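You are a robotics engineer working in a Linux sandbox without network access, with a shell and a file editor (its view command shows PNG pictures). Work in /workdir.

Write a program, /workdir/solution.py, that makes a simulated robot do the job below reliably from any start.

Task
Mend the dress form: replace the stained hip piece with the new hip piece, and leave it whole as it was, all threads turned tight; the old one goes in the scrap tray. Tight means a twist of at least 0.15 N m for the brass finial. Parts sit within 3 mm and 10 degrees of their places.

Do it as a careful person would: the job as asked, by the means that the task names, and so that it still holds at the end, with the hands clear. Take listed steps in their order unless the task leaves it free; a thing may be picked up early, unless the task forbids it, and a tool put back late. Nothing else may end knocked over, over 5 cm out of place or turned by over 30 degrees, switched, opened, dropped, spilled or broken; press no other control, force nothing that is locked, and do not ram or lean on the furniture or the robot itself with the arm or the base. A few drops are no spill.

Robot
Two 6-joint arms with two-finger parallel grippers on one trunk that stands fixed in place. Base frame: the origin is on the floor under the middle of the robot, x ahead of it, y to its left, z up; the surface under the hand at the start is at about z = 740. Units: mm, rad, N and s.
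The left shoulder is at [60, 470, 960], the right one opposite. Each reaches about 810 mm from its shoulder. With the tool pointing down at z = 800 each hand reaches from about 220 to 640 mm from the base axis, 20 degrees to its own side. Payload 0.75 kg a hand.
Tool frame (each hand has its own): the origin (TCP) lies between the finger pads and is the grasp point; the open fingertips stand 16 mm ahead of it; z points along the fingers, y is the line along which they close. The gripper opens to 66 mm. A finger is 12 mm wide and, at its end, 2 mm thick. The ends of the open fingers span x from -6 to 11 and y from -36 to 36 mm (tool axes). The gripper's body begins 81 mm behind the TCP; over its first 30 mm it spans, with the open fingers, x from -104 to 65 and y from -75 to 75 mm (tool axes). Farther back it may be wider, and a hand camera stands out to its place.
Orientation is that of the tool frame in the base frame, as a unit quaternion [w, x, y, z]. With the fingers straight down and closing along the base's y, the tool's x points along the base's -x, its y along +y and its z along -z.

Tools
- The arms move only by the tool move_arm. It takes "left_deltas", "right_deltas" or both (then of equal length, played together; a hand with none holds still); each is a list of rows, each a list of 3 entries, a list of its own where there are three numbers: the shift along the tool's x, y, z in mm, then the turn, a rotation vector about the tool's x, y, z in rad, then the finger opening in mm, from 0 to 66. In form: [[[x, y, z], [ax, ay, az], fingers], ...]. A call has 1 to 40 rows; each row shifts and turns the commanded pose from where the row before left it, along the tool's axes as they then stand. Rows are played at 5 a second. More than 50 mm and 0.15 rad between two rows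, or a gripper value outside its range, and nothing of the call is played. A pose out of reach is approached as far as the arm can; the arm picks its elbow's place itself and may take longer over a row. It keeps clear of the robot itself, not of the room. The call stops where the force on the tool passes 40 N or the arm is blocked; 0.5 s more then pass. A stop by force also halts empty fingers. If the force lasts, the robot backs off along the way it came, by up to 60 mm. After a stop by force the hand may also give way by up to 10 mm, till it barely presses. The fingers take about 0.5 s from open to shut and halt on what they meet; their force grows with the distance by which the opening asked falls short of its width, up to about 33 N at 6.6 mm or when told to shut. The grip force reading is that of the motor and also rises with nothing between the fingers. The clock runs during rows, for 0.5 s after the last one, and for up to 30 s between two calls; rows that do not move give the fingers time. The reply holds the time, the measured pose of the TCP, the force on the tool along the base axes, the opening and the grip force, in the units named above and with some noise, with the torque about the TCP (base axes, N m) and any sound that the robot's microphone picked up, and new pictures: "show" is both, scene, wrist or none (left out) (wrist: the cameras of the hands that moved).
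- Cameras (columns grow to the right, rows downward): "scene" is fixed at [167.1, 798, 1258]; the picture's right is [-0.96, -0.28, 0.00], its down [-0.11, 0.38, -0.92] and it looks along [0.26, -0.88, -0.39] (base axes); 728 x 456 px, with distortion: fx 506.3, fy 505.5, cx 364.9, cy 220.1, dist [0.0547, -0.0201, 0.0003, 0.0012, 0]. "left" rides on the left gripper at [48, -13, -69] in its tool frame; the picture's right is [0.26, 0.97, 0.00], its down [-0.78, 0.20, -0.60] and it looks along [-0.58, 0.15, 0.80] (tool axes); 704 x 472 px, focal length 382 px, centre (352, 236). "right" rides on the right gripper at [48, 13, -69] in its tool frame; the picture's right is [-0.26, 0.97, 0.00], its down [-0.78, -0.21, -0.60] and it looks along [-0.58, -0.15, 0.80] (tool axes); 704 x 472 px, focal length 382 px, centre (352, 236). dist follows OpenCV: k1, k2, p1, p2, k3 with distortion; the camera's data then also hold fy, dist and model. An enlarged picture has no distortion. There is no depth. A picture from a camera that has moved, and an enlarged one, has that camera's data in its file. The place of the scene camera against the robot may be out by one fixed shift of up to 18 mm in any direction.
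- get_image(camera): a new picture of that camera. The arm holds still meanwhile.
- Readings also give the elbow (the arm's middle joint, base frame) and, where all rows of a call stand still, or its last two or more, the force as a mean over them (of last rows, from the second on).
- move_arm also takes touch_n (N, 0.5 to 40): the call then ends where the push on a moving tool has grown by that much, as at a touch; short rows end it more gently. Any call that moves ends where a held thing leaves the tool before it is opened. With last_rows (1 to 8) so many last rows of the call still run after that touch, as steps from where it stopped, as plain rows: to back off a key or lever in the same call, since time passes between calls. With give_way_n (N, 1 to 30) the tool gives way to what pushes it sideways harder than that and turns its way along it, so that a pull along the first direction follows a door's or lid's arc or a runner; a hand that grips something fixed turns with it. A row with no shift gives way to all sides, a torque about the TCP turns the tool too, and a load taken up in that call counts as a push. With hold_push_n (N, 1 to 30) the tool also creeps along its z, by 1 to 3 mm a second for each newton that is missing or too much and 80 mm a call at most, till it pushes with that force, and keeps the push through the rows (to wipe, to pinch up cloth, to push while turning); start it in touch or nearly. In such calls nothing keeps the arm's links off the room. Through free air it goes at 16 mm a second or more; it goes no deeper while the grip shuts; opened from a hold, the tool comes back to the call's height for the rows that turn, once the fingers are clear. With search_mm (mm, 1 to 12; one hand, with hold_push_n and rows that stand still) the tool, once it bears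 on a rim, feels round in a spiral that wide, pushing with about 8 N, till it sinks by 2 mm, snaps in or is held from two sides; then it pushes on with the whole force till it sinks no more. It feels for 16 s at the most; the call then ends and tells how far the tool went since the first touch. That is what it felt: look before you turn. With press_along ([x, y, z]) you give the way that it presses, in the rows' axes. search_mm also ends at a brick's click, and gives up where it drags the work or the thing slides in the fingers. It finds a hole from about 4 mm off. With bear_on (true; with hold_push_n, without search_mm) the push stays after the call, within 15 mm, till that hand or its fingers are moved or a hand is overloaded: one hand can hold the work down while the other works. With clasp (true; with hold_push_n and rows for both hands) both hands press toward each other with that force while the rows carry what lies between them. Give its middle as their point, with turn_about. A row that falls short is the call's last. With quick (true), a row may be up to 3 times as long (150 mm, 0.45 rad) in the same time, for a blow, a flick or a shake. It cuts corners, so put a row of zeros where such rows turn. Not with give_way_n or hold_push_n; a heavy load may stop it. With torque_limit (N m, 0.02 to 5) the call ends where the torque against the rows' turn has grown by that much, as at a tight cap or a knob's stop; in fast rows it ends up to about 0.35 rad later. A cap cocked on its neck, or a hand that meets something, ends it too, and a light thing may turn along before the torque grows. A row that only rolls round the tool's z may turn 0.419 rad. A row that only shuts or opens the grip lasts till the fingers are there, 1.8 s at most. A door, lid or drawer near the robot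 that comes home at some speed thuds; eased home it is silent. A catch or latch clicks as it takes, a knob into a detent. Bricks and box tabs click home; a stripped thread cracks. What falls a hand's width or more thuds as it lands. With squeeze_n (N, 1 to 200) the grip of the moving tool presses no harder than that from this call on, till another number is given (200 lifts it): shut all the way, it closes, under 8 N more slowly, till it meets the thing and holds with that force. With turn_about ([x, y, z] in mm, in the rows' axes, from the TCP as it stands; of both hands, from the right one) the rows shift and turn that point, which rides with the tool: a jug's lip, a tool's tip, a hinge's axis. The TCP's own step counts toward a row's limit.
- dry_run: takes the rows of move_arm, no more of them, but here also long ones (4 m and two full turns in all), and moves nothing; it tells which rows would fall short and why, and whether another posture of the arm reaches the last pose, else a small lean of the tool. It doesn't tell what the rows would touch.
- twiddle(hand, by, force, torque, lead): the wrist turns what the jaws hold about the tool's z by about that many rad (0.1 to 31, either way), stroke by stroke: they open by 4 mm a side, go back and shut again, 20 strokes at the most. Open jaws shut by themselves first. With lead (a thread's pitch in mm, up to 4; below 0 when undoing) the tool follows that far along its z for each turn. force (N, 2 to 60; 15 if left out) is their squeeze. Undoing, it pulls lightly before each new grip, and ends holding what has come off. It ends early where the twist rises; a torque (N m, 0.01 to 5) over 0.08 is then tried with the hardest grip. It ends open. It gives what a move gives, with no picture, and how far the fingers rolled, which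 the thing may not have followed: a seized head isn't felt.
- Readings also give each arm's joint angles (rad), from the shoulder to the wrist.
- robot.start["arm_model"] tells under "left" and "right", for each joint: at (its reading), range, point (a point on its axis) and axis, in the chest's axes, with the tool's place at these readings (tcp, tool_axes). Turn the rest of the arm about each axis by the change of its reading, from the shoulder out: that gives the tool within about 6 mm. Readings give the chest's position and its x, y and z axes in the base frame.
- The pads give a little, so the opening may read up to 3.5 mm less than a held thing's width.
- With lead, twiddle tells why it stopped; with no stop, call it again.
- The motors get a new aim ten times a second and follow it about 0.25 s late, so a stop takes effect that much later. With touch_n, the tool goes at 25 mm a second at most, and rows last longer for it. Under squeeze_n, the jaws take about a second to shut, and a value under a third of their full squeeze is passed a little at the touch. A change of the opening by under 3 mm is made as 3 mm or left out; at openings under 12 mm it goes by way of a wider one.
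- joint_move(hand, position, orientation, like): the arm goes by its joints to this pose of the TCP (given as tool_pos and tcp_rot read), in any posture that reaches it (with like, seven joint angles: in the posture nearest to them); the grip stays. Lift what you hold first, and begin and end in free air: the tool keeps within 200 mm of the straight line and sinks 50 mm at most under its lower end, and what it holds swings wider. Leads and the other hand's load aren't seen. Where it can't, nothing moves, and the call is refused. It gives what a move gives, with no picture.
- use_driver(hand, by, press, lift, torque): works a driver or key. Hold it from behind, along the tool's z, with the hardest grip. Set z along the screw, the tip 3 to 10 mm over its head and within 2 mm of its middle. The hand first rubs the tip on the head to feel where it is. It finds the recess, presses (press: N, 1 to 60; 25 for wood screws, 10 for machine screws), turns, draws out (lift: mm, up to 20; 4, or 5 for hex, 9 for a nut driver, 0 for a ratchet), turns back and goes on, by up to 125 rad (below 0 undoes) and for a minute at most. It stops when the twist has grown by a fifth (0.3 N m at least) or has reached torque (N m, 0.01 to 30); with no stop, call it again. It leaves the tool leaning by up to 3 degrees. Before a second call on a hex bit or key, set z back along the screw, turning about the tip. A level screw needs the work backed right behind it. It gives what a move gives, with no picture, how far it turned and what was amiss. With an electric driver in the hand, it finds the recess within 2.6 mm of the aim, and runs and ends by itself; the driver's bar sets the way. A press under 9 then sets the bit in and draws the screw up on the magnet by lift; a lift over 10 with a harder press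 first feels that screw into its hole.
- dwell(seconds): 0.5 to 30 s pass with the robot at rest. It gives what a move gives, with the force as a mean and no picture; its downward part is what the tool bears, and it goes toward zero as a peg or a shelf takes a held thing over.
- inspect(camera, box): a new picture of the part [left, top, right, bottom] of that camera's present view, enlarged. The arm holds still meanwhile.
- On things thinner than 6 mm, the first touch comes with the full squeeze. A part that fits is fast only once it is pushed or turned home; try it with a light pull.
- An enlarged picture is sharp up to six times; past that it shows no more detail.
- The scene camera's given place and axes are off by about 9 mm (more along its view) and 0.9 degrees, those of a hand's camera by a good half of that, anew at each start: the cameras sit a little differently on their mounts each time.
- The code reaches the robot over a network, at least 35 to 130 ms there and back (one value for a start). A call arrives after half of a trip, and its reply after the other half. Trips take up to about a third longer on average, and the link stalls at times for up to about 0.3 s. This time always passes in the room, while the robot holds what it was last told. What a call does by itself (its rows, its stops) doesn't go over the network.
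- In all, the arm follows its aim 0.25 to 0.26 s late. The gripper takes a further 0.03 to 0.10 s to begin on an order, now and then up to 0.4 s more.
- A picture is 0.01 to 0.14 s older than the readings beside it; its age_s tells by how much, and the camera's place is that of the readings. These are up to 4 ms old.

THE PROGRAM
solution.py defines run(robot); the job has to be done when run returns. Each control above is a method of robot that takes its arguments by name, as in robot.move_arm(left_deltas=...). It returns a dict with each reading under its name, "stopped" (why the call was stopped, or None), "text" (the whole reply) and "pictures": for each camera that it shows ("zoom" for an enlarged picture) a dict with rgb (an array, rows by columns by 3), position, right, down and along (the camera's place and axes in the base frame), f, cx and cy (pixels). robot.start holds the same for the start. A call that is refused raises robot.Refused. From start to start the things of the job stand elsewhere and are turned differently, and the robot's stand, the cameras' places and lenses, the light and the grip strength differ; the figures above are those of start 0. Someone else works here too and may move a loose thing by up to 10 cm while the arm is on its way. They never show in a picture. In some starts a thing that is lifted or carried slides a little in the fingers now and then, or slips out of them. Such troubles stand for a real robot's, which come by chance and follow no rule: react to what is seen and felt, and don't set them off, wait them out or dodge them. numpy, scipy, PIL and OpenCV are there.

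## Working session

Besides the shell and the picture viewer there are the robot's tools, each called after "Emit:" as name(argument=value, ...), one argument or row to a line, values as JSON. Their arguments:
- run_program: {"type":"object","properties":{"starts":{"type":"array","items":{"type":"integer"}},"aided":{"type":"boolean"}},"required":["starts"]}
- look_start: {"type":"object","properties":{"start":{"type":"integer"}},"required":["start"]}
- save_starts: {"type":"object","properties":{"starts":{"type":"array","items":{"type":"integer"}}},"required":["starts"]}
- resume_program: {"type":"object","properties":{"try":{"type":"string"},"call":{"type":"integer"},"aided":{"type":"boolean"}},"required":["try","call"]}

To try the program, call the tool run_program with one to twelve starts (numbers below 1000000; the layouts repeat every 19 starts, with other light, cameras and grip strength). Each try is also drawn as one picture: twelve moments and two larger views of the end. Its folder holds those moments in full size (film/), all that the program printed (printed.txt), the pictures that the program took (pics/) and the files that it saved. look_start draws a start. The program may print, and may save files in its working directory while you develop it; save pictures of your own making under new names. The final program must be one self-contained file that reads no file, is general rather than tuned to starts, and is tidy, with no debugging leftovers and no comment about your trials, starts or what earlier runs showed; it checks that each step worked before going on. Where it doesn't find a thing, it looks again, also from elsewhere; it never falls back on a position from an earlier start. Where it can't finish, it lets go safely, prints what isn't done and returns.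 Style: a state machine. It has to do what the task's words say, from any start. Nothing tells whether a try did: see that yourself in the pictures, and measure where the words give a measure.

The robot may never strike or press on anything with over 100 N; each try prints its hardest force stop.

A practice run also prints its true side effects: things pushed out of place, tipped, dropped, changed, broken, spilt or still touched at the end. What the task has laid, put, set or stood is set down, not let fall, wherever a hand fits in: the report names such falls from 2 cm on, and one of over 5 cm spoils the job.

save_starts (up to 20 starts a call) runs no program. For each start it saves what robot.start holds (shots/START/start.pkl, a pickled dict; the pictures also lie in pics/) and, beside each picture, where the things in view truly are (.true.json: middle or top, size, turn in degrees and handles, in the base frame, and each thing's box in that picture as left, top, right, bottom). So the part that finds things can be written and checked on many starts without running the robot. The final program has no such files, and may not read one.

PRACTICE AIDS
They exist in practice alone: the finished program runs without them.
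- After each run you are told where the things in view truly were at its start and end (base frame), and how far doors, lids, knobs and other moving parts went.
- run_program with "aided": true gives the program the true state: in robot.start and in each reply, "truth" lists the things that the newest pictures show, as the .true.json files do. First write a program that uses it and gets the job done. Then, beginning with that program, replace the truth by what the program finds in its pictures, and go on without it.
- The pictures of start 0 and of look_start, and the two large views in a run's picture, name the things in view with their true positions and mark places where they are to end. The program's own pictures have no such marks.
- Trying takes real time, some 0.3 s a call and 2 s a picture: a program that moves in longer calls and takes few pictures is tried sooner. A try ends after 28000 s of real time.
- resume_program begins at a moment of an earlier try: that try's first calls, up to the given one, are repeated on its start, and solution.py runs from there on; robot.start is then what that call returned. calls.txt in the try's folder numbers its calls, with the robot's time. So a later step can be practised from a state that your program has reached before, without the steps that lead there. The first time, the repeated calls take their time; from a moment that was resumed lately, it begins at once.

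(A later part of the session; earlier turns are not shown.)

```bash
cd /workdir; cat src/e_plan.py src/f_arm.py
```

```text
# ------------------------------------------------------- clearance and paths

BENCH = box((-400, 175), (-900, 900), (0, 835))
LINK_RADIUS, PEDESTAL_RADIUS = 42.0, 85.0
JOINT_LEVERS = np.array([450.0, 450.0, 400.0, 130.0, 220.0, 110.0])


def padded(points, pad):
    return np.c_[points, np.full(len(points), pad)]


def pedestal_and_upper_arm(chain, q):
    return np.r_[padded(np.linspace(chain.shoulder - 110 * UP, chain.shoulder - 30 * UP, 3), PEDESTAL_RADIUS),
                 padded(np.linspace(chain.shoulder, chain.links(q)[0], 10), LINK_RADIUS)]


def arm_points(chain, q, opening):
    """An arm as an obstacle."""
    elbow, wrist, _, _ = chain.links(q + chain.faults[:6])
    return np.r_[pedestal_and_upper_arm(chain, q + chain.faults[:6]), padded(np.linspace(elbow, wrist, 12), LINK_RADIUS),
                 padded(chain.true_pose(q)(thinned(hand_shape(round(opening), True).skin, 18.0)), 10.0)]


class Space:
    """What an arm has to keep clear of: the table, the robot's bench and points that are padded to balls."""

    FAR, MARGIN, ALTITUDE = 60.0, 25.0, 105.0  # on its way the hand stays that high, over any loose part
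    HOUSING_MARGIN = 4.0
    FINGER_LEEWAY = 5.0  # the fingertips may come that much nearer to the table

    def __init__(self, chain, floor, balls):
        self.chain, self.floor = chain, floor
        self.points, self.pads = balls[:, :3], balls[:, 3]

    def clearance(self, q, opening, load=None):
        """The least gap round the arm, and round a load whose pose is given in tool axes."""
        tool, hand = self.chain.true_pose(q), hand_shape(round(opening), True)
        elbow, wrist, _, _ = self.chain.links(q + self.chain.faults[:6])
        own = pedestal_and_upper_arm(self.chain, q)
        points = tool.inv()(np.r_[self.points, own[:, :3]])
        near = np.linalg.norm(points - hand.middle, axis=1) < hand.radius + 2 * self.FAR
        points, pads = points[near], np.r_[self.pads, own[:, 3]][near]
        gaps = [self.FAR, BENCH.distance(np.linspace(elbow, wrist, 6)).min() - LINK_RADIUS,
                (from_segment(self.points, elbow, wrist) - self.pads).min(initial=np.inf) - LINK_RADIUS]
        for k, solid in enumerate(hand.solids):
            margin, leeway = (0.0, self.FINGER_LEEWAY) if k < 2 else (self.HOUSING_MARGIN, 0.0)
            gaps += [self._above_ground(tool(solid.corners)) + leeway - margin,
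                     (solid.distance(points) - pads).min(initial=np.inf) - margin]
        if load:
            near = np.linalg.norm(points - load.middle, axis=1) < load.shape.radius + 2 * self.FAR
            gaps += [self._above_ground((tool @ load.pose)(load.shape.corners)),
                     (load.distance(points[near]) - pads[near]).min(initial=np.inf)]
        return min(gaps)

    def _above_ground(self, corners):
        return min(corners[:, 2].min() - self.floor, BENCH.distance(corners).min())

    def blocks(self, eye, target):
        return (from_segment(self.points, eye, target) < self.pads + 4).any()

    def route(self, start, goal, opening, load=None):
        """Joint waypoints that lead freely from start to goal; None where none are found."""
        def room(q):
            tool = self.chain.true_pose(q)
            corners = [tool(hand_shape(round(opening), True).corners)] + ([tool(load.corners)] if load else [])
            return np.array([self.clearance(q, opening, load), min(c[:, 2].min() for c in corners) - TABLE_Z])

        def free(q):
            near_ends = [gaps + np.array([0.12, 0.2]) * travel(q, end) for end, gaps in ends]
            return (room(q) >= np.min([(self.MARGIN, self.ALTITUDE), *near_ends], axis=0)).all()

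        @functools.lru_cache(maxsize=None)
        def joined(i, j):
            steps = np.linspace(nodes[i], nodes[j], int(travel(nodes[i], nodes[j]) / 25) + 3)[1:-1]
            return all(free(q) for k in (2, 0, 3, 1) for q in steps[k::4])

        nodes = [start, goal]
        ends = [(end, room(end) - 2.0) for end in nodes]
        for more in self._detours(start, goal):
            nodes += [q for q in more if within_limits(q) and free(q)]
            costs = np.array([[travel(a, b) + 60 for b in nodes] for a in nodes])
            for _ in range(60):
                before = sparse.csgraph.dijkstra(costs, indices=1, return_predecessors=True)[1]
                if before[0] < 0:
                    break
                way = [0]
                while way[-1] != 1:
                    way.append(before[way[-1]])
                blocked = next((leg for leg in zip(way, way[1:]) if not joined(*sorted(leg))), None)
                if blocked is None:
                    return [nodes[i] for i in way[1:]]
                costs[blocked] = costs[blocked[::-1]] = 0
        return None

    def _detours(self, start, goal):
        """Batches of waypoints, from the obvious to the random."""
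        yield []
        chain, dice = self.chain, np.random.default_rng(0)
        ends = [(chain.true_pose(q), q) for q in (start, goal)]
        yield [chain.joints_for([pose.backed(back).raised(rise)], chain.bend(q))[0] for pose, q in ends
               for back, rise in ((0, 50), (50, 0), (0, 130), (70, 110), (0, 240), (90, 260))]
        for _ in range(3):
            yield [start + dice.random() * (goal - start) + dice.normal([0, -0.3, -0.1, 0, 0, 0], 0.35)
                   for _ in range(20)]


def travel(a, b):
    """About how far the hand goes between two sets of joint angles, in mm."""
    return np.linalg.norm((b - a) * JOINT_LEVERS)


def between(a, b, step):
    """Poses on the straight line after a up to b, about so many mm apart."""
    way = a.to(b)
    count = int(max(np.linalg.norm(way[:3]), 150 * np.linalg.norm(way[3:])) / step) + 1
    steps = np.outer(np.arange(1, count + 1) / count, way)
    return [Pose(p, R) for p, R in zip(a.p + steps[:, :3], rot_exp(steps[:, 3:]) @ a.R)]


def trace(chain, poses, start, margin=0.02):
    """Joint path through poses that lie close together; None where there is none."""
    path = chain.joints_for(poses, chain.bend(start))
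    smooth = (np.abs(np.diff([start, *path], axis=0)) < 0.8).all()
    return list(path) if smooth and within_limits(path, margin).all() else None


def eased(a, b, chain, pace=1.0):
    """Steps from a to b in joint space that start and end gently."""
    _, _, p, R = chain.links(np.linspace(a, b, 9))
    shift = np.linalg.norm(np.diff(p, axis=0), axis=1).max() / 40
    turn = np.linalg.norm(rot_log(R[1:] @ R[:-1].transpose(0, 2, 1)), axis=1).max() / 0.13
    count = int(max(8 * shift, 8 * turn, np.abs(b - a).max() / 0.25) / pace) + 1
    speeds = np.r_[0.5, np.ones(count - 1), 0.45, 0.15] if count > 1 else np.array([0.75, 0.25])
    return list(a + np.outer(np.cumsum(speeds) / speeds.sum(), b - a))


# ------------------------------------------------------------------- arms

class Trouble(Exception):
    """A step did not work out."""


OPEN = 66.0
STILL = ([0.0, 0.0, 0.0], [0.0, 0.0, 0.0])
JOINT_SETS = np.array(list(itertools.product((False, True), repeat=6)))


class Arm:
    """Moves one arm by its joints, making up for sag and friction.

    The robot keeps a commanded pose that can't be read. It is reckoned as the pose of the
    joint angles `command`, moved by `drift`; a Kalman filter finds the drift and the friction.
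    """

    JITTER, POSE_JITTER = 0.002, np.array([0.5, 0.5, 1.0, 0.003, 0.003, 0.003])

    def __init__(self, rig, hand):
        self.rig, self.hand = rig, hand
        self.chain = Chain(hand, rig.robot.start)
        self.jaws = OPEN
        self.held, self.carry = None, Pose()
        self.friction = np.ones(6)
        self.doubt = np.diag([0.0] * 6 + [0.25 ** 2] * 6)
        self.read(rig.robot.start)
        self.forget_command()

    @property
    def tool(self):
        return self.chain.true_pose(self.q)

    @property
    def load(self):
        """What the hand holds, in tool axes."""
        return self.held and self.held.at(self.carry)

    def hold(self, body):
        """From now on the body rides with the tool, as it lies now."""
        self.held, self.carry = body, self.tool.inv() @ body.pose

    def read(self, reply):
        chain, hand = self.chain, self.hand
        coarse = np.delete(reply[hand + "_joint angles"], 2) * chain.signs
        picture = reply["pictures"].get(hand)
        if picture:
            R = nearest_rotation(np.transpose([picture[k] for k in ("right", "down", "along")])) @ chain.mount.R.T
        else:
            R = Rotation.from_quat(np.roll(reply[hand + "_tcp_rot"], -1)).as_matrix()
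        noise = np.array([0.1] * 3 + [0.0003 if picture else 0.0007] * 3)
        J = chain.jacobian(coarse) / noise[:, None]
        miss = chain.read_pose(coarse).to(Pose(reply[hand + "_tool_pos"], R)) / noise
        self.q = coarse + np.linalg.solve(J.T @ J + np.eye(6) / 0.0007 ** 2, J.T @ miss)
        self.opening = reply[hand + "_opening"]
        self.twist = self.tool.R[:, 2] @ reply[hand + "_wrist_torque"]
        if self.held:
            self.held.pose = self.tool @ self.carry

    def forget_command(self):
        self.command, self.drift = self.q - self.chain.sag(self.q), Pose()
        self.doubt[:6] = self.doubt[:, :6] = 0.0
        self.add_doubt(5 * self.POSE_JITTER)

    def add_doubt(self, at_tool):
        to_origin = lever(-self.tool.p)
        self.doubt[:6, :6] += (to_origin * at_tool ** 2) @ to_origin.T

    def learn(self, wanted, sense, distance):
        """Corrects drift and friction by where the joints came to rest after a move through free air."""
        J, trail = self.chain.jacobian(wanted), self.chain.stiction(wanted)
        miss = J @ (self.q - wanted)
        self.add_doubt((0.08 + distance / 2000) * self.POSE_JITTER + 0.05 * np.abs(miss))
        slope = np.c_[lever(self.tool.p), -J * sense * trail]
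        noise = np.diag(self.POSE_JITTER ** 2) + (J * (self.JITTER ** 2 + ((1 - np.abs(sense)) * trail) ** 2)) @ J.T
        gain = self.doubt @ slope.T @ np.linalg.inv(slope @ self.doubt @ slope.T + noise)
        change = gain @ miss
        self.doubt -= gain @ slope @ self.doubt
        self.drift = Pose().nudged(change[:6]) @ self.drift
        self.friction = np.clip(self.friction + change[6:], 0.3, 2.5)

    def aim_for(self, q, sense=0.0, push=np.zeros(3)):
        """The command that brings the joints to q, each in its sense, and lets the tool push with a force."""
        strain = 1e-3 * JOINT_GIVE * (push @ self.chain.jacobian(q)[:3])
        return q - self.chain.sag(q) + strain + sense * self.friction * self.chain.stiction(q)

    def rows(self, aims):
        rows = []
        for goal in aims:
            for count in range(int(np.abs(goal - self.command).max() / 0.4) + 1, 60):
                poses = [self.chain.read_pose(q) for q in np.linspace(self.command, goal, count + 1)]
                poses[0] = self.drift @ poses[0]
                steps = [(a.R.T @ (b.p - a.p), rot_log(a.R.T @ b.R)) for a, b in zip(poses, poses[1:])]
                if all(np.linalg.norm(shift) < 48 and np.linalg.norm(turn) < 0.145 for shift, turn in steps):
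                    break
            rows += [[shift.round(4).tolist(), turn.round(6).tolist(), self.jaws] for shift, turn in steps]
            self.command, self.drift = goal, Pose()
        return rows

    def play(self, rows, show=False, **options):
        for first in range(0, len(rows), 40):
            reply = self.rig.robot.move_arm(show="wrist" if show and first + 40 >= len(rows) else "none",
                                            **{self.hand + "_deltas": rows[first:first + 40]}, **options)
            self.rig.note(reply)
            stopped = reply["stopped"] or next((key for key in reply if "out of reach" in key), None)
            if stopped:
                self.forget_command()
                raise Trouble(f"the {self.hand} arm stopped: {stopped}")

    def follow(self, path, free=True, relax=True, show=False, push=np.zeros(3)):
        """Goes along a joint path; relaxed at its end, the joints don't creep on."""
        senses = np.clip(np.diff([self.q, *path], axis=0) * len(path) / 0.004, -1, 1)
        last_stretch = path[-1] - (self.q if len(path) < 4 else path[-4])
        distance = sum(travel(a, b) for a, b in zip([self.q, *path], path))
        aims = [self.aim_for(q, sense, push) for q, sense in zip(path, senses)]
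        self.play(self.rows(aims + [aims[-1], self.aim_for(path[-1], 0.0, push)] * relax), show)
        if np.abs(self.q - path[-1]).max() > 0.25:
            self.forget_command()
        elif free:
            self.learn(path[-1], senses[-1] * (np.abs(last_stretch) > 0.003), distance)

    def line(self, goal, step):
        """Joint path along a straight line of the tool."""
        path = trace(self.chain, between(self.tool, goal, step), self.q)
        if path is None:
            raise Trouble(f"the {self.hand} arm can't follow its line")
        return path

    def glide(self, goal, step=6.0, **options):
        self.follow(self.line(goal, step), **options)

    def correction(self, goal, focus, weights):
        """Joint angles nearer to a pose, with as few joints moved as is worth their jitter."""
        tool = self.tool
        J = self.chain.jacobian(self.q)
        J[:3] += np.cross(J[3:].T, tool.R @ focus).T
        J = J * weights[:, None]
        miss = np.r_[goal(focus) - tool(focus), tool.to(goal)[3:]] * weights
        steps = np.linalg.solve((J.T @ J) * JOINT_SETS[:, :, None] * JOINT_SETS[:, None] + 25 * np.eye(6),
                                ((miss @ J) * JOINT_SETS)[..., None])[..., 0]
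        jitter = JOINT_SETS @ (J ** 2).sum(0) * self.JITTER ** 2
        return self.q + steps[np.argmin(((steps @ J.T - miss) ** 2).sum(1) + jitter)], np.linalg.norm(miss)

    def settle(self, goal, within=0.8, focus=np.zeros(3), weights=np.array([1, 1, 1, 22, 22, 22.0]), tries=5):
        """Creeps onto a pose in free air, judged at a point of the tool; returns the miss that is left."""
        for _ in range(tries):
            q, miss = self.correction(goal, focus, weights)
            if miss < within or np.array_equal(q, self.q):
                return miss
            self.nudge(q)
        return self.correction(goal, focus, weights)[1]

    def nudge(self, q, free=True, steps=1):
        start, sense = self.q, np.sign(q - self.q)
        aims = [self.aim_for(on_way, sense) for on_way in np.linspace(start, q, steps + 1)[1:]]
        self.play(self.rows(aims + [aims[-1], self.aim_for(q)]))
        if free:
            self.learn(q, sense, travel(start, q))

    def relax(self):
        """Stops pressing on whatever the tool has met."""
        self.play(self.rows([self.aim_for(self.q)]))

    def set_jaws(self, opening, **options):
        self.jaws = float(opening)
        self.play([[*STILL, self.jaws]], **options)

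    def look(self):
        if self.hand not in self.rig.reply["pictures"]:
            self.play([[*STILL, self.jaws]], show=True)
        return View(self.rig.reply["pictures"][self.hand], [self, self.rig.other(self)])

    def close_up(self, points):
        """A picture that is enlarged round these points."""
        plain = self.rig.robot.start["pictures"][self.hand]
        size = np.array(plain["rgb"].shape[1::-1], float)
        x = self.chain.camera_pose(self.q).inv()(points).reshape(-1, 3)
        uv = np.clip(plain["f"] * x[:, :2] / np.maximum(x[:, 2:], 1.0) + size / 2, 0, size)
        half = size / 2 * np.clip((np.ptp(uv, axis=0) / size).max(), 1 / 6, 0.98)
        middle = np.clip((uv.min(0) + uv.max(0)) / 2, half, size - half)
        edges = [int(round(edge)) for edge in np.r_[middle - half, middle + half]]
        picture = self.rig.robot.inspect(camera=self.hand, box=edges)["pictures"]["zoom"]
        return View(picture, [self, self.rig.other(self)])


class Rig:
    """Both arms and the link to the robot."""

    def __init__(self, robot):
        self.robot, self.reply = robot, robot.start
        self.arms = [Arm(self, hand) for hand in HANDS]

    def other(self, arm):
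        return self.arms[1 - self.arms.index(arm)]

    def note(self, reply):
        self.reply = reply
        for arm in self.arms:
            arm.read(reply)
```

```bash
cd /workdir; cat src/g_scene.py
```

```text
# ------------------------------------------------------------------ the scene

# Postures of the left arm, high over the table; the right arm mirrors them.
HOME = np.array([0.0, -0.51, 1.87, 0.0, 1.5, 0.3])
SURVEY = np.array([[0.0, -0.51, 1.87, 0.22, 1.64, 1.34], [0.28, 0.47, 0.82, -0.83, 1.69, -2.09],
                   [0.09, -0.19, 1.53, -0.74, 1.94, -0.53], [-1.0, -0.14, 1.66, 0.07, 1.47, -1.24],
                   [-1.14, 0.08, 1.43, 0.8, 1.92, 0.79], [-1.04, -0.14, 1.6, 0.37, 0.95, 2.47],
                   [-0.39, 0.11, 1.41, 0.08, 1.35, 2.46], [-0.29, -0.64, 2.0, 0.35, 1.37, 1.5]])
WORK_AREA = np.array([(160.0, -650.0), (800.0, 650.0)])
HOVER, LIFT = 28.0, 50.0  # a part's height over the stud, and over the table, when it is carried off
SEEN = 0.3  # least share of a thing's marks that must lie on edges
OWN_EYE = 0.25  # a hand is that much surer of its own camera's place than of the other's


class Lost(Trouble):
    """A thing is not where it was thought to be."""

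    def __init__(self, body):
        super().__init__(f"the {body.name} is not where it was")
        self.body = body


class Hopeless(Trouble):
    """Trying again would not help."""


class Part(Body):
    """A piece of the form, with heights of its foot over the stand's.

    It has to find its way on at entry, slides down to rest, and belongs at seat.
    """

    def __init__(self, name, shape, grips, entry, rest, seat=None):
        super().__init__(name, shape)
        self.grips, self.entry, self.rest, self.seat = grips, entry, rest, seat or rest

    def turns(self):
        """The turns after which it looks the same."""
        return np.arange(0, 6.28, max(self.shape.period, np.pi / 12))

    def doubt(self, shift, rise, tilt, yaw):
        return spread(shift, rise, tilt, yaw if self.shape.period or self.pose.tilt() > 30 else 0.0)


class Grip:
    """A tool pose in a part's axes, with the width between the pads, their squeeze and how little it is liked."""

    PAD = np.array([1.5, 0.0, 10.0])

    def __init__(self, height, azimuth, dip, width, squeeze, penalty):
        R = aim(azimuth, dip)
        self.pose = Pose(height * UP - R @ self.PAD, R)
        self.dip, self.width, self.squeeze, self.penalty = dip, width, squeeze, penalty
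        self.opening = min(width + 20.0, OPEN)
        self.backoff = 45.0 if width < 35 else 75.0

    def as_held(self, carry):
        grip = copy.copy(self)
        grip.pose = carry.inv()
        return grip


def grips(squeeze, *kinds):
    """Each kind gives the pads' height on the part, their width there, azimuths, dips and a penalty."""
    return [Grip(height, azimuth, dip, width, squeeze, penalty + 10 * k)
            for height, width, azimuths, dips, penalty in kinds for azimuth in azimuths for k, dip in enumerate(dips)]


ENDS, FLANKS, ALL_ROUND = (0, 180), (90, 270), range(0, 360, 15)
HIP_GRIPS = grips(20, (30, 53, ENDS, (33, 28, 39), 0), (48, 46, ENDS, (20, 47, 14, 53), 60),
                  (38, 50, ENDS, (60, 75, 90), 40), (55, 59, FLANKS, (33, 55), 1000))
BUST_GRIPS = grips(20, (13, 43, ENDS, (38, 44), 0), (13, 44, ENDS, (51, 58), 100), (13, 60, FLANKS, (38, 50), 1000))
RING_GRIPS = grips(12, (8, 30.5, ALL_ROUND, (90,), 0), (9.3, 30.5, ALL_ROUND, (72,), 10), (10, 30.5, ALL_ROUND, (62,), 30))
FINIAL_GRIPS = grips(15, (16.5, 24, ALL_ROUND, (90, 72, 62), 0), (16.5, 24, ALL_ROUND, (40, 28), 200))


def mirrored(arm, q):
    return q * np.where([1, 0, 0, 1, 0, 1], arm.chain.side, 1.0)


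def awkwardness(q):
    """A cost for postures near a joint's limit, a straight elbow or a straight wrist."""
    room = np.minimum(q - JOINT_LOW, JOINT_HIGH - q)
    return 300 * (np.maximum(0.3 - room, 0).sum() + max(0.7 - q[2], 0) / 2 + 2 * max(0.45 - abs(q[4]), 0))


class Scene:
    """What is known of the things on the table, and the moves and looks that keep it known."""

    def __init__(self, rig):
        self.rig, self.floor, self.table_top = rig, TABLE_Z, None
        hip = hip_shape()
        self.stand, self.leaflet = Body("stand", stand_shape()), Body("leaflet", leaflet_shape())
        self.tray, self.board = Body("scrap tray", tray_shape()), Body("spare part board", board_shape())
        self.old = Part("stained hip piece", hip, HIP_GRIPS, STUD_TOP, 48.0)
        self.new = Part("new hip piece", hip, HIP_GRIPS, STUD_TOP, 48.0)
        self.bust = Part("bust piece", bust_shape(), BUST_GRIPS, STUD_TOP, 110.0)
        self.ring = Part("neck ring", ring_shape(), RING_GRIPS, POST_TOP, 198.0)
        self.finial = Part("finial", finial_shape(), FINIAL_GRIPS, STUD_TOP, 214.0, 208.0)
        self.stack = {part: part.seat for part in (self.old, self.bust, self.ring, self.finial)}
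        self.bodies = [self.leaflet, self.stand, self.tray, self.board, self.new, *self.stack]

    # ---- what is where

    def carrier(self, body):
        """The stand and the parts that are seated on it count as one."""
        return self.stand if body in self.stack else body

    def whole(self, body):
        """The body as pictures show it."""
        if self.carrier(body) is not self.stand:
            return body
        layers = [(self.stand.shape, 0.0)] + [(part.shape, round(2 * z) / 2) for part, z in self.stack.items()]
        return Body(self.stand.name, stacked(*layers), self.stand.pose)

    def others(self, *bodies):
        apart = [self.carrier(body) for body in bodies]
        return [self.whole(b) for b in self.bodies if b.pose and b not in apart and b not in self.stack]

    def put(self, body, pose):
        if self.carrier(body) is self.stand:
            self.stand.pose = pose
            for part, z in self.stack.items():
                part.pose = pose and pose.raised(z)
            return
        body.pose = pose
        for arm in self.rig.arms:
            if arm.held is body:
                arm.hold(body)

    def on_post(self, pose):
        x, y, z = self.stand.pose.inv()(pose.p)
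        return np.hypot(x, y) < 12 and z > 40

    def rise(self, pose):
        """How far a part has to be lifted from there before it can be carried."""
        return max(self.stand.pose.p[2] + STUD_TOP + HOVER - pose.p[2], 0.0) if self.on_post(pose) else LIFT

    def mount(self, part):
        """Counts a part to the form if it sits on it as it should."""
        off = self.stand.pose.inv() @ part.pose
        turned = abs(wrap(off.yaw(), part.shape.period)) if part.shape.period else 0.0
        if np.hypot(*off.p[:2]) < 2.6 and part.seat - 2.2 < off.p[2] < part.rest + 2.2 and turned < np.radians(9):
            self.stack[part] = np.clip(off.p[2], part.seat, part.rest)
            self.put(self.stand, self.stand.pose)

    def in_tray(self, part):
        corners = self.tray.pose.inv()(part.corners)
        return np.abs(corners[:, :2]).max() < 86 and corners[:, 2].min() < 9

    # ---- getting about

    def space(self, arm, without=(), other_home=False):
        other = self.rig.other(arm)
        balls = [arm_points(other.chain, mirrored(other, HOME) if other_home else other.q, other.opening)]
        balls += [padded(b.pose(b.shape.skin), 0.0) for b in self.bodies if b.pose and b not in (*without, arm.held)]
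        unseen = max((b.shape.height + 12 for b in self.bodies if b.pose is None), default=0.0)
        return Space(arm.chain, self.floor + unseen, np.concatenate(balls))

    def route(self, arm, q):
        return self.space(arm).route(arm.q, q, max(arm.opening, arm.jaws), arm.load)

    def go(self, arm, q, show=False):
        for _ in range(3):
            way = self.route(arm, q)
            if way is None:
                raise Trouble(f"the {arm.hand} arm finds no free way")
            legs = zip([arm.q, *way], way)
            arm.follow([step for a, b in legs for step in eased(a, b, arm.chain, 0.6 if arm.held else 1.0)], show=show)
            if travel(arm.q, q) < 20:
                return
        raise Trouble(f"the {arm.hand} arm doesn't get where it should")

    def go_home(self, arm):
        """If the way is barred, the other arm goes first."""
        for mover in (arm, self.rig.other(arm), arm):
            home = mirrored(mover, HOME)
            if travel(mover.q, home) > 20 and self.route(mover, home):
                self.go(mover, home)
            if travel(arm.q, mirrored(arm, HOME)) <= 20:
                return
        raise Trouble(f"the {arm.hand} arm can't get out of the way")

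    def nearer(self, point):
        """The nearer of the free arms."""
        return min(self.rig.arms, key=lambda arm: (bool(arm.held), np.linalg.norm(point - arm.chain.shoulder)))

    # ---- looking

    def survey(self):
        """Pictures of the whole table from both hands."""
        views = []
        for arm in self.rig.arms:
            self.go_home(self.rig.other(arm))
            for q in SURVEY:
                self.go(arm, mirrored(arm, q), show=True)
                views.append(arm.look())
        return views

    def vantage(self, arm, target, size, distance, elevation, unlike=(), apart=60.0):
        """Takes the camera to a free view of a ball round the target, some degrees apart from earlier eyes."""
        options, sights = [], [unit(target - eye) for eye in unlike]
        for dip, roll in itertools.product((elevation, min(elevation + 20, 70)), (0, 75, -75)):
            looking = arm.chain.looking(dip, roll)
            tries = [(aim(azimuth, dip)[:, 2], Pose(R=rot_z(np.radians(azimuth))) @ looking, farther)
                     for azimuth in range(0, 360, 15) for farther in (0, 60, 140)]
            poses = [pose.shifted(target - (distance + farther) * way) for way, pose, farther in tries]
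            for k, q in arm.chain.postures(poses):
                way, _, farther = tries[k]
                alike = sum(max(apart - np.degrees(np.arccos(min(abs(way @ sight), 1))), 0) for sight in sights)
                cost = 3 * farther + 6 * (dip - elevation) + 25 * alike + awkwardness(q) + 0.25 * travel(arm.q, q)
                options.append((cost, target - (distance + farther) * way, q))
        space = self.space(arm)
        for _, eye, q in sorted(options, key=lambda option: option[0]):
            if (space.clearance(q, OPEN) > 22 and not space.blocks(eye, target + size * unit(eye - target))
                    and space.route(arm.q, q, OPEN)):
                arm.jaws = OPEN
                return self.go(arm, q, show=True)
        raise Trouble(f"the {arm.hand} arm finds no place to look from")

    def look_round(self, arm, target, size, distance, elevation, count, apart=60.0, enlarged=True):
        views = []
        for _ in range(count):
            self.vantage(arm, target, size, distance, elevation, [v.camera.p for v in views], apart)
            views.append(arm.close_up(cube(target, size)) if enlarged else arm.look())
        return views

    def fit(self, spreads, views, reach, view_spread=1.0):
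        """Moves the bodies to where the views show them, or tells which one they don't show."""
        wholes = {body: self.whole(body) for body in spreads}
        fit = Fit({wholes[body]: spreads[body] for body in spreads}, views, self.others(*spreads), reach, view_spread)
        for body, whole in wholes.items():
            if fit.score(whole) < SEEN:
                raise Lost(body)
        for body, whole in wholes.items():
            self.put(body, fit.pose(whole))

    def attitudes(self, body):
        """The ways in which a thing may rest, the likelier ones first."""
        shape = self.whole(body).shape
        step = np.clip(20 / shape.radius, 0.13, 0.35)

        def turned(period, *lies):
            return [shape.resting(rot_z(yaw) @ R, self.floor + z) for R, z in lies
                    for yaw in np.arange(0, max(period, step), step)]

        if body is self.stand or not isinstance(body, Part):
            return [turned(shape.period, (np.eye(3), 0))]
        leaning = [(rot_exp(0.26 * level(azimuth)), 0) for azimuth in range(0, 360, 60)]
        lying = [(rot_exp([turn, 0, 0]), 4) for turn in (1.65, -1.65, np.pi)]
        return [turned(shape.period, (np.eye(3), 0), (np.eye(3), 12), *leaning), turned(2 * np.pi, *lying)]

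    def find(self, body, views, around=None, within=170.0):
        """Searches the views for a thing, round a place or all over the table; tells whether it is there."""
        area = WORK_AREA if around is None else (around[:2] - within, around[:2] + within)
        shape, others = self.whole(body).shape, self.others(body)
        tall = [other for other in others if other not in (self.tray, self.board)]
        loose = isinstance(body, Part)
        found = []
        for attitudes in self.attitudes(body):
            for pose in scan(shape, attitudes, area, views, tall):
                guess = Body(body.name, shape, pose)
                doubt = spread(6, 5, 7, 12) if loose else spread(10, 2, 0.2, 10)
                fit = Fit({guess: doubt}, views, others, np.clip(shape.radius / 8, 6, 25))
                found.append((fit.score(guess), fit.pose(guess)))
            score, pose = max(found, key=lambda hit: hit[0], default=(0.0, None))
            if score > SEEN + 0.1:
                break
        if score >= SEEN:
            self.put(body, pose)
        return score >= SEEN

    def locate(self, body):
        """Takes a close look at a thing from two sides."""
        whole = self.whole(body)
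        arm = self.nearer(whole.middle)
        self.go_home(self.rig.other(arm))
        loose, radius = isinstance(whole, Part), whole.shape.radius
        views = self.look_round(arm, whole.middle, 10 + 1.1 * radius, 280, 45, 2)
        self.fit({body: spread(5, 4, 6, 8) if loose else spread(5, 2, 0.15, 6)}, views, 8)

    def search(self, body):
        """Looks for a thing round its last place, then all over the table, then in each quarter of it."""
        before = body.pose
        last = before and np.r_[before.p[:2], self.floor]
        self.put(body, None)
        quarters = [np.array([x, y, self.floor]) for y in (130, -130, 390, -390) for x in (300, 500)]
        for place in [last] * (last is not None) + [None] + quarters:
            if place is None:
                views = self.survey()
            else:
                arm = self.nearer(place)
                self.go_home(self.rig.other(arm))
                views = self.look_round(arm, place, 130, 330, 55, 4, 30, enlarged=False)
            if self.find(body, views, place):
                if body is self.stand and before and np.cos(body.pose.yaw() - before.yaw()) < 0:
                    self.put(body, body.pose.spun(np.pi))
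                try:
                    return self.locate(body)
                except Lost:
                    self.put(body, None)
        raise Hopeless(f"the {body.name} is nowhere to be seen")

    def explore(self):
        """Calibrates the arms and finds all things."""
        calibration, views = Calibration(arm.chain for arm in self.rig.arms), []

        def calibrate(more):
            views.extend(more)
            for view in more:
                calibration.add(view)
            points = calibration.solve()
            for view in views:
                view.update()
            return min(points)

        if calibrate([arm.look() for arm in self.rig.arms] + self.survey()) < 60 and calibrate(self.survey()) < 60:
            raise Trouble("the pictures show too little to calibrate the arms")
        for body in (self.leaflet, self.stand, self.tray, self.board, self.new):
            near = self.board.pose.p if body is self.new else None
            if not self.find(body, views, near, 135):
                self.search(body)
        close = []
        for arm in self.rig.arms:
            self.go_home(self.rig.other(arm))
            close += self.look_round(arm, self.whole(self.stand).middle, 70, 260, 12, 4, 22, enlarged=False)
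        calibrate(close)
        self.face_front(close)
        self.floor = self.stand.pose.p[2]
        for body in (self.leaflet, self.tray, self.board):
            body.pose = Pose([*body.pose.p[:2], self.floor], rot_z(body.pose.yaw()))
            self.fit({body: spread(5, 0.1, 0.01, 2)}, views, 8)
        self.fit({self.new: spread(5, 3, 2, 2)}, views, 8)
        self.find_table(views)

    def find_table(self, views):
        """The lowest and highest x and y of the top: what all fits of its edges agree on, and all that bears things."""
        shape, others, tops = table_shape(), self.others(), []
        for pose in scan(shape, [Pose(self.floor * UP)], ((450, -250), (780, 250)), views, others):
            guess = Body("table", shape, pose)
            fit = Fit({guess: spread(10, 0.1, 0.01, 1)}, views, others, 20)
            if fit.score(guess) > 0.7 * SEEN:
                tops.append(guess.at(fit.pose(guess)).corners[:, :2])
        sure = [body.corners[:, :2] for body in (self.stand, self.tray, self.board)]
        if tops:
            sure.append([np.max([top.min(0) for top in tops], axis=0), np.min([top.max(0) for top in tops], axis=0)])
        self.table_top = np.concatenate(sure).min(0), np.concatenate(sure).max(0)

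    def face_front(self, views):
        """Fits the form both ways round and keeps the better."""
        form, found = self.whole(self.stand), []
        for turn in (0.0, np.pi):
            guess = form.at(form.pose.spun(turn))
            fit = Fit({guess: spread(5, 3, 0.15, 6)}, views, self.others(self.stand), 8)
            found.append((fit.score(guess), fit.pose(guess)))
        score, pose = max(found, key=lambda hit: hit[0])
        if score < SEEN:
            raise Lost(self.stand)
        self.put(self.stand, pose)
```

```bash
cd /workdir; cat src/h_reach.py src/j_job.py
```

```text
# -------------------------------------------------- choosing arms and grips

REGRIP = 250.0  # what it costs to set a part down and take it anew


class Access:
    """How a hand gets at a part in some place: joint angles at the part, backed off from it and with it lifted."""

    def __init__(self, arm, grip, place, q, cost):
        self.arm, self.grip, self.place, self.q, self.cost = arm, grip, place, q, cost
        self.backed = self.lifted = None

    def __lt__(self, other):
        return self.cost < other.cost

    def examine(self, space, rise):
        """Tells whether the ways in and up are free, and adds to the cost where they are narrow or awkward."""
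        chain, grip, tool = self.arm.chain, self.grip, self.place @ self.grip.pose
        back = trace(chain, between(tool, tool.backed(grip.backoff), 25), self.q, 0.06)
        up = trace(chain, between(tool, tool.raised(rise), 35), self.q, 0.06)
        if back is None or up is None or min(chain.wrist_bend(q) for q in (self.q, *back, *up)) < 0.15:
            return False
        gap = np.inf
        for q, opening in [(q, grip.opening) for q in (self.q, *back[::-1])] + [(q, grip.width) for q in up]:
            gap = min(gap, space.clearance(q, opening))
            if gap < 0.5:
                return False
        self.backed, self.lifted = back[-1], up[-1]
        self.cost += 2 * max(10 - gap, 0) ** 2 + max(map(awkwardness, back + up))
        return True


class Reach:
    """Finds arms and grips that take a part to where it is wanted, if need be by way of the table."""

    def __init__(self, scene, part):
        self.scene, self.part = scene, part
        self.spaces = {arm: scene.space(arm, [part], other_home=True) for arm in scene.rig.arms}
        self.holds = list(itertools.product(scene.rig.arms, part.grips))

    def goals(self):
        """The places, each with a penalty, to which the part has to go next."""
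        scene, part = self.scene, self.part
        if part is scene.old:
            return self.tray_places()
        if scene.on_post(scene.old.pose):
            return self.free_places
        return [(scene.stand.pose.raised(part.rest).spun(turn), 0.0) for turn in part.turns()]

    def tray_places(self):
        places = []
        for x, y, turn in itertools.product(range(-48, 49, 12), range(-48, 49, 12), np.radians(range(0, 360, 15))):
            inside = Pose([x, y, 4.0], rot_z(turn))
            room = 82 - np.abs(inside(self.part.shape.corners)[:, :2]).max()
            if room > 7:
                places.append((self.scene.tray.pose @ inside, 10 * max(15 - room, 0)))
        return places

    def free_places(self):
        """Places on the table with room round them, off the lanes on which a hand comes at the hip pieces."""
        scene = self.scene
        spots = np.array([(x, y, scene.floor) for x in range(250, 560, 38) for y in range(-456, 457, 38)])
        taken = np.concatenate([b.pose(b.shape.skin) for b in scene.bodies if b is not self.part])
        inland = np.minimum(spots[:, :2] - scene.table_top[0], scene.table_top[1] - spots[:, :2]).min(1)
        room = np.minimum(KDTree(taken[:, :2]).query(spots[:, :2])[0], inland - 10)
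        room -= np.abs(self.part.shape.corners[:, :2]).max()
        penalty = 3 * np.maximum(100 - room, 0) + 0.3 * np.linalg.norm(spots - scene.stand.pose.p, axis=1)
        for body in {scene.stand, scene.new} - {self.part}:
            ends = body.pose([(-280, 0, 0), (280, 0, 0)])
            penalty += 3 * np.maximum(130 - from_segment(spots[:, :2], *ends[:, :2]), 0)
        return [(Pose(spot, rot_z(turn)), cost) for spot, cost in zip(spots[room > 35], penalty[room > 35])
                for turn in np.radians(range(0, 360, 24))]

    def accesses(self, holds, places, limit=np.inf):
        """The workable ways to have the part at one of the places in one of the holds, the cheapest first."""
        queue = []
        for arm, grip in holds:
            for k, q in arm.chain.postures([place @ grip.pose for place, _ in places]):
                place, penalty = places[k]
                cost = grip.penalty + penalty + awkwardness(q) + 0.03 * travel(arm.q, q)
                queue.append(Access(arm, grip, place, q, cost))
        heapq.heapify(queue)
        while queue and queue[0].cost < limit:
            access = heapq.heappop(queue)
            if access.backed is not None:
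                yield access
            elif access.examine(self.spaces[access.arm], self.scene.rise(access.place)):
                heapq.heappush(queue, access)

    def best(self, holds, places, limit=np.inf):
        return next(self.accesses(holds, places, limit), None)

    def last_holds(self):
        """A few of the holds in which the part gets to a goal, each with the cost of that."""
        found = {}
        for access in itertools.islice(self.accesses(self.holds, self.goals[::len(self.goals) // 150 + 1]), 60):
            found.setdefault((access.arm, access.grip), access.cost)
        return dict(itertools.islice(found.items(), 10))

    def stopovers(self):
        """Places on the table that a last hold reaches, each with the least that the way on from there costs."""
        least = {}
        for (arm, grip), cost in self.last_holds.items():
            for k, q in arm.chain.postures([place @ grip.pose for place, _ in self.free_places]):
                place, penalty = self.free_places[k]
                least[place] = min(least.get(place, np.inf), REGRIP + penalty / 3 + cost + grip.penalty + awkwardness(q))
        return least

    @functools.lru_cache(maxsize=None)
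    def surcharge(self, place):
        """What the way on from a stopover costs beyond that."""
        up = self.best(self.last_holds, [(place, REGRIP + dict(self.free_places)[place] / 3)])
        return up.cost + self.last_holds[up.arm, up.grip] - self.stopovers[place] if up else np.inf

    def onward(self, hold, limit=np.inf):
        """The cost and the way to a goal, or to a place from which another hold gets the part there."""
        way = self.best([hold], self.goals, limit)
        cost = way.cost if way else limit
        if cost > 3 * REGRIP and self.goals is not self.free_places:
            for down in itertools.islice(self.accesses([hold], list(self.stopovers.items()), cost), 200):
                if down.cost >= cost:
                    break
                if down.cost + self.surcharge(down.place) < cost:
                    cost, way = down.cost + self.surcharge(down.place), down
        return cost, way

    def way_to_take(self):
        least, best, tried = np.inf, None, set()
        for access in self.accesses(self.holds, [(self.part.pose, 0.0)]):
            if access.cost >= least:
                break
            kind = access.arm, access.grip if self.part.shape.period else access.grip.dip
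            if kind not in tried:
                tried.add(kind)
                cost, way = self.onward((access.arm, access.grip), least - access.cost)
                if way:
                    least, best = access.cost + cost, access
        if best is None:
            raise Trouble(f"no hand can take the {self.part.name} where it has to go")
        return best

    def way_to_put(self, arm, grip):
        return self.onward((arm, grip.as_held(arm.carry)))[1] or self.way_to_park(arm, grip)

    def way_to_park(self, arm, grip):
        access = self.best([(arm, grip.as_held(arm.carry))], self.free_places)
        if access is None:
            raise Trouble(f"there is no place to put the {self.part.name}")
        return access


# ------------------------------------------------------------------ the job

class State(enum.Enum):
    EXPLORE = enum.auto()
    DECIDE = enum.auto()
    UNSCREW = enum.auto()
    TAKE = enum.auto()
    PUT = enum.auto()
    TIGHTEN = enum.auto()
    INSPECT = enum.auto()
    RECOVER = enum.auto()
    GIVE_UP = enum.auto()
    DONE = enum.auto()


class Job:
    """The state machine. Each state is a method that returns the next; trouble leads to RECOVER."""

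    PATIENCE, MOST_STATES = 14, 150

    def __init__(self, robot):
        self.rig = Rig(robot)
        self.scene = Scene(self.rig)
        self.hands = Hands(self.scene)
        self.explored = self.tight = False
        self.part, self.missing, self.troubles = None, [], 0

    def run(self, state=State.EXPLORE):
        for count in itertools.count():
            if state is State.DONE:
                return
            try:
                state = getattr(self, state.name.lower())() if count < self.MOST_STATES else self.give_up()
            except (Trouble, self.rig.robot.Refused) as trouble:
                print(f"{state.name}: {trouble}")
                self.troubles += 1
                if isinstance(trouble, Lost):
                    self.miss(trouble.body)
                hopeless = isinstance(trouble, Hopeless) or self.troubles >= self.PATIENCE
                state = State.GIVE_UP if hopeless else State.RECOVER

    def miss(self, body):
        if body not in self.missing:
            self.missing.append(body)

    def explore(self):
        self.scene.explore()
        self.explored = True
        return State.DECIDE

    def decide(self):
        """Picks the next step from where the parts are."""
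        scene = self.scene
        if any(arm.held for arm in self.rig.arms):
            return State.PUT
        if scene.on_post(scene.old.pose):
            if scene.finial in scene.stack:
                return State.UNSCREW
            parts = (scene.finial, scene.ring, scene.bust, scene.old)
            self.part = next(part for part in parts if scene.on_post(part.pose))
            return State.TAKE
        if not scene.in_tray(scene.old):
            self.part = scene.old
            return State.TAKE
        parts = (scene.new, scene.bust, scene.ring, scene.finial)
        self.part = next((part for part in parts if part not in scene.stack), None)
        if self.part:
            return State.TAKE
        return State.INSPECT if self.tight else State.TIGHTEN

    def unscrew(self):
        with Wrench(self.hands) as wrench:
            wrench.unscrew()
        return State.DECIDE

    def take(self):
        self.hands.take(self.part, Reach(self.scene, self.part).way_to_take())
        return State.PUT

    def put(self):
        arm = next(arm for arm in self.rig.arms if arm.held)
        access = Reach(self.scene, arm.held).way_to_put(arm, self.hands.grip)
        if self.scene.on_post(access.place):
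            self.hands.thread(access)
        else:
            self.hands.set_down(access)
        return State.DECIDE

    def tighten(self):
        scene, finial = self.scene, self.scene.finial
        with Wrench(self.hands) as wrench:
            twist = wrench.tighten()
        self.hands.view_seat(finial, wrench.helper)
        gap = finial.pose.p[2] - scene.stand.pose.p[2] - finial.seat
        if twist < TIGHT or gap > 1.2:
            raise Trouble(f"the finial stands {gap:.1f} mm off its seat at a twist of {twist:.2f} N m")
        self.tight = True
        print(f"The finial is tightened to {twist:.2f} N m.")
        return State.DECIDE

    def inspect(self):
        scene = self.scene
        scene.locate(scene.old)
        scene.locate(scene.stand)
        if not scene.in_tray(scene.old):
            return State.DECIDE
        for arm in self.rig.arms:
            scene.go_home(arm)
        print("The dress form is mended and the stained hip piece is in the scrap tray.")
        return State.DONE

    def recover(self):
        """Gets the hands free of trouble and finds again what is missing."""
        hands, blind = self.hands, []
        for arm in self.rig.arms:
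            if arm.held:
                self.miss(arm.held)
                try:
                    hands.check_hold(arm)
                    self.missing.remove(arm.held)
                except Lost:
                    blind.append(arm)
        for arm in sorted(self.rig.arms, key=lambda arm: -arm.tool.p[2]):
            hands.get_clear(arm)
        for arm in blind:
            hands.abandon(arm)
        if not self.explored:
            self.missing.clear()
            return State.EXPLORE
        self.missing.sort(key=lambda body: self.scene.carrier(body) is not self.scene.stand)
        while self.missing:
            hands.seek(self.missing[0])
            self.missing.pop(0)
        return State.DECIDE

    def give_up(self):
        """Sets down what is held, draws the hands back and tells what is left to do."""
        scene, hands = self.scene, self.hands
        for step in (hands.get_clear, hands.abandon, scene.go_home):
            for arm in self.rig.arms:
                with contextlib.suppress(Trouble, self.rig.robot.Refused):
                    step(arm)
        steps = [(self.explored and scene.old.pose and scene.in_tray(scene.old), "the stained hip piece is not in the tray")]
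        steps += [(part in scene.stack, f"the {part.name} is not on the form")
                  for part in (scene.new, scene.bust, scene.ring, scene.finial)]
        steps += [(self.tight, "the finial has not been tightened")]
        print("Not done:", "; ".join(words for done, words in steps if not done) or "the last check failed")
        return State.DONE


def run(robot):
    Job(robot).run()
```

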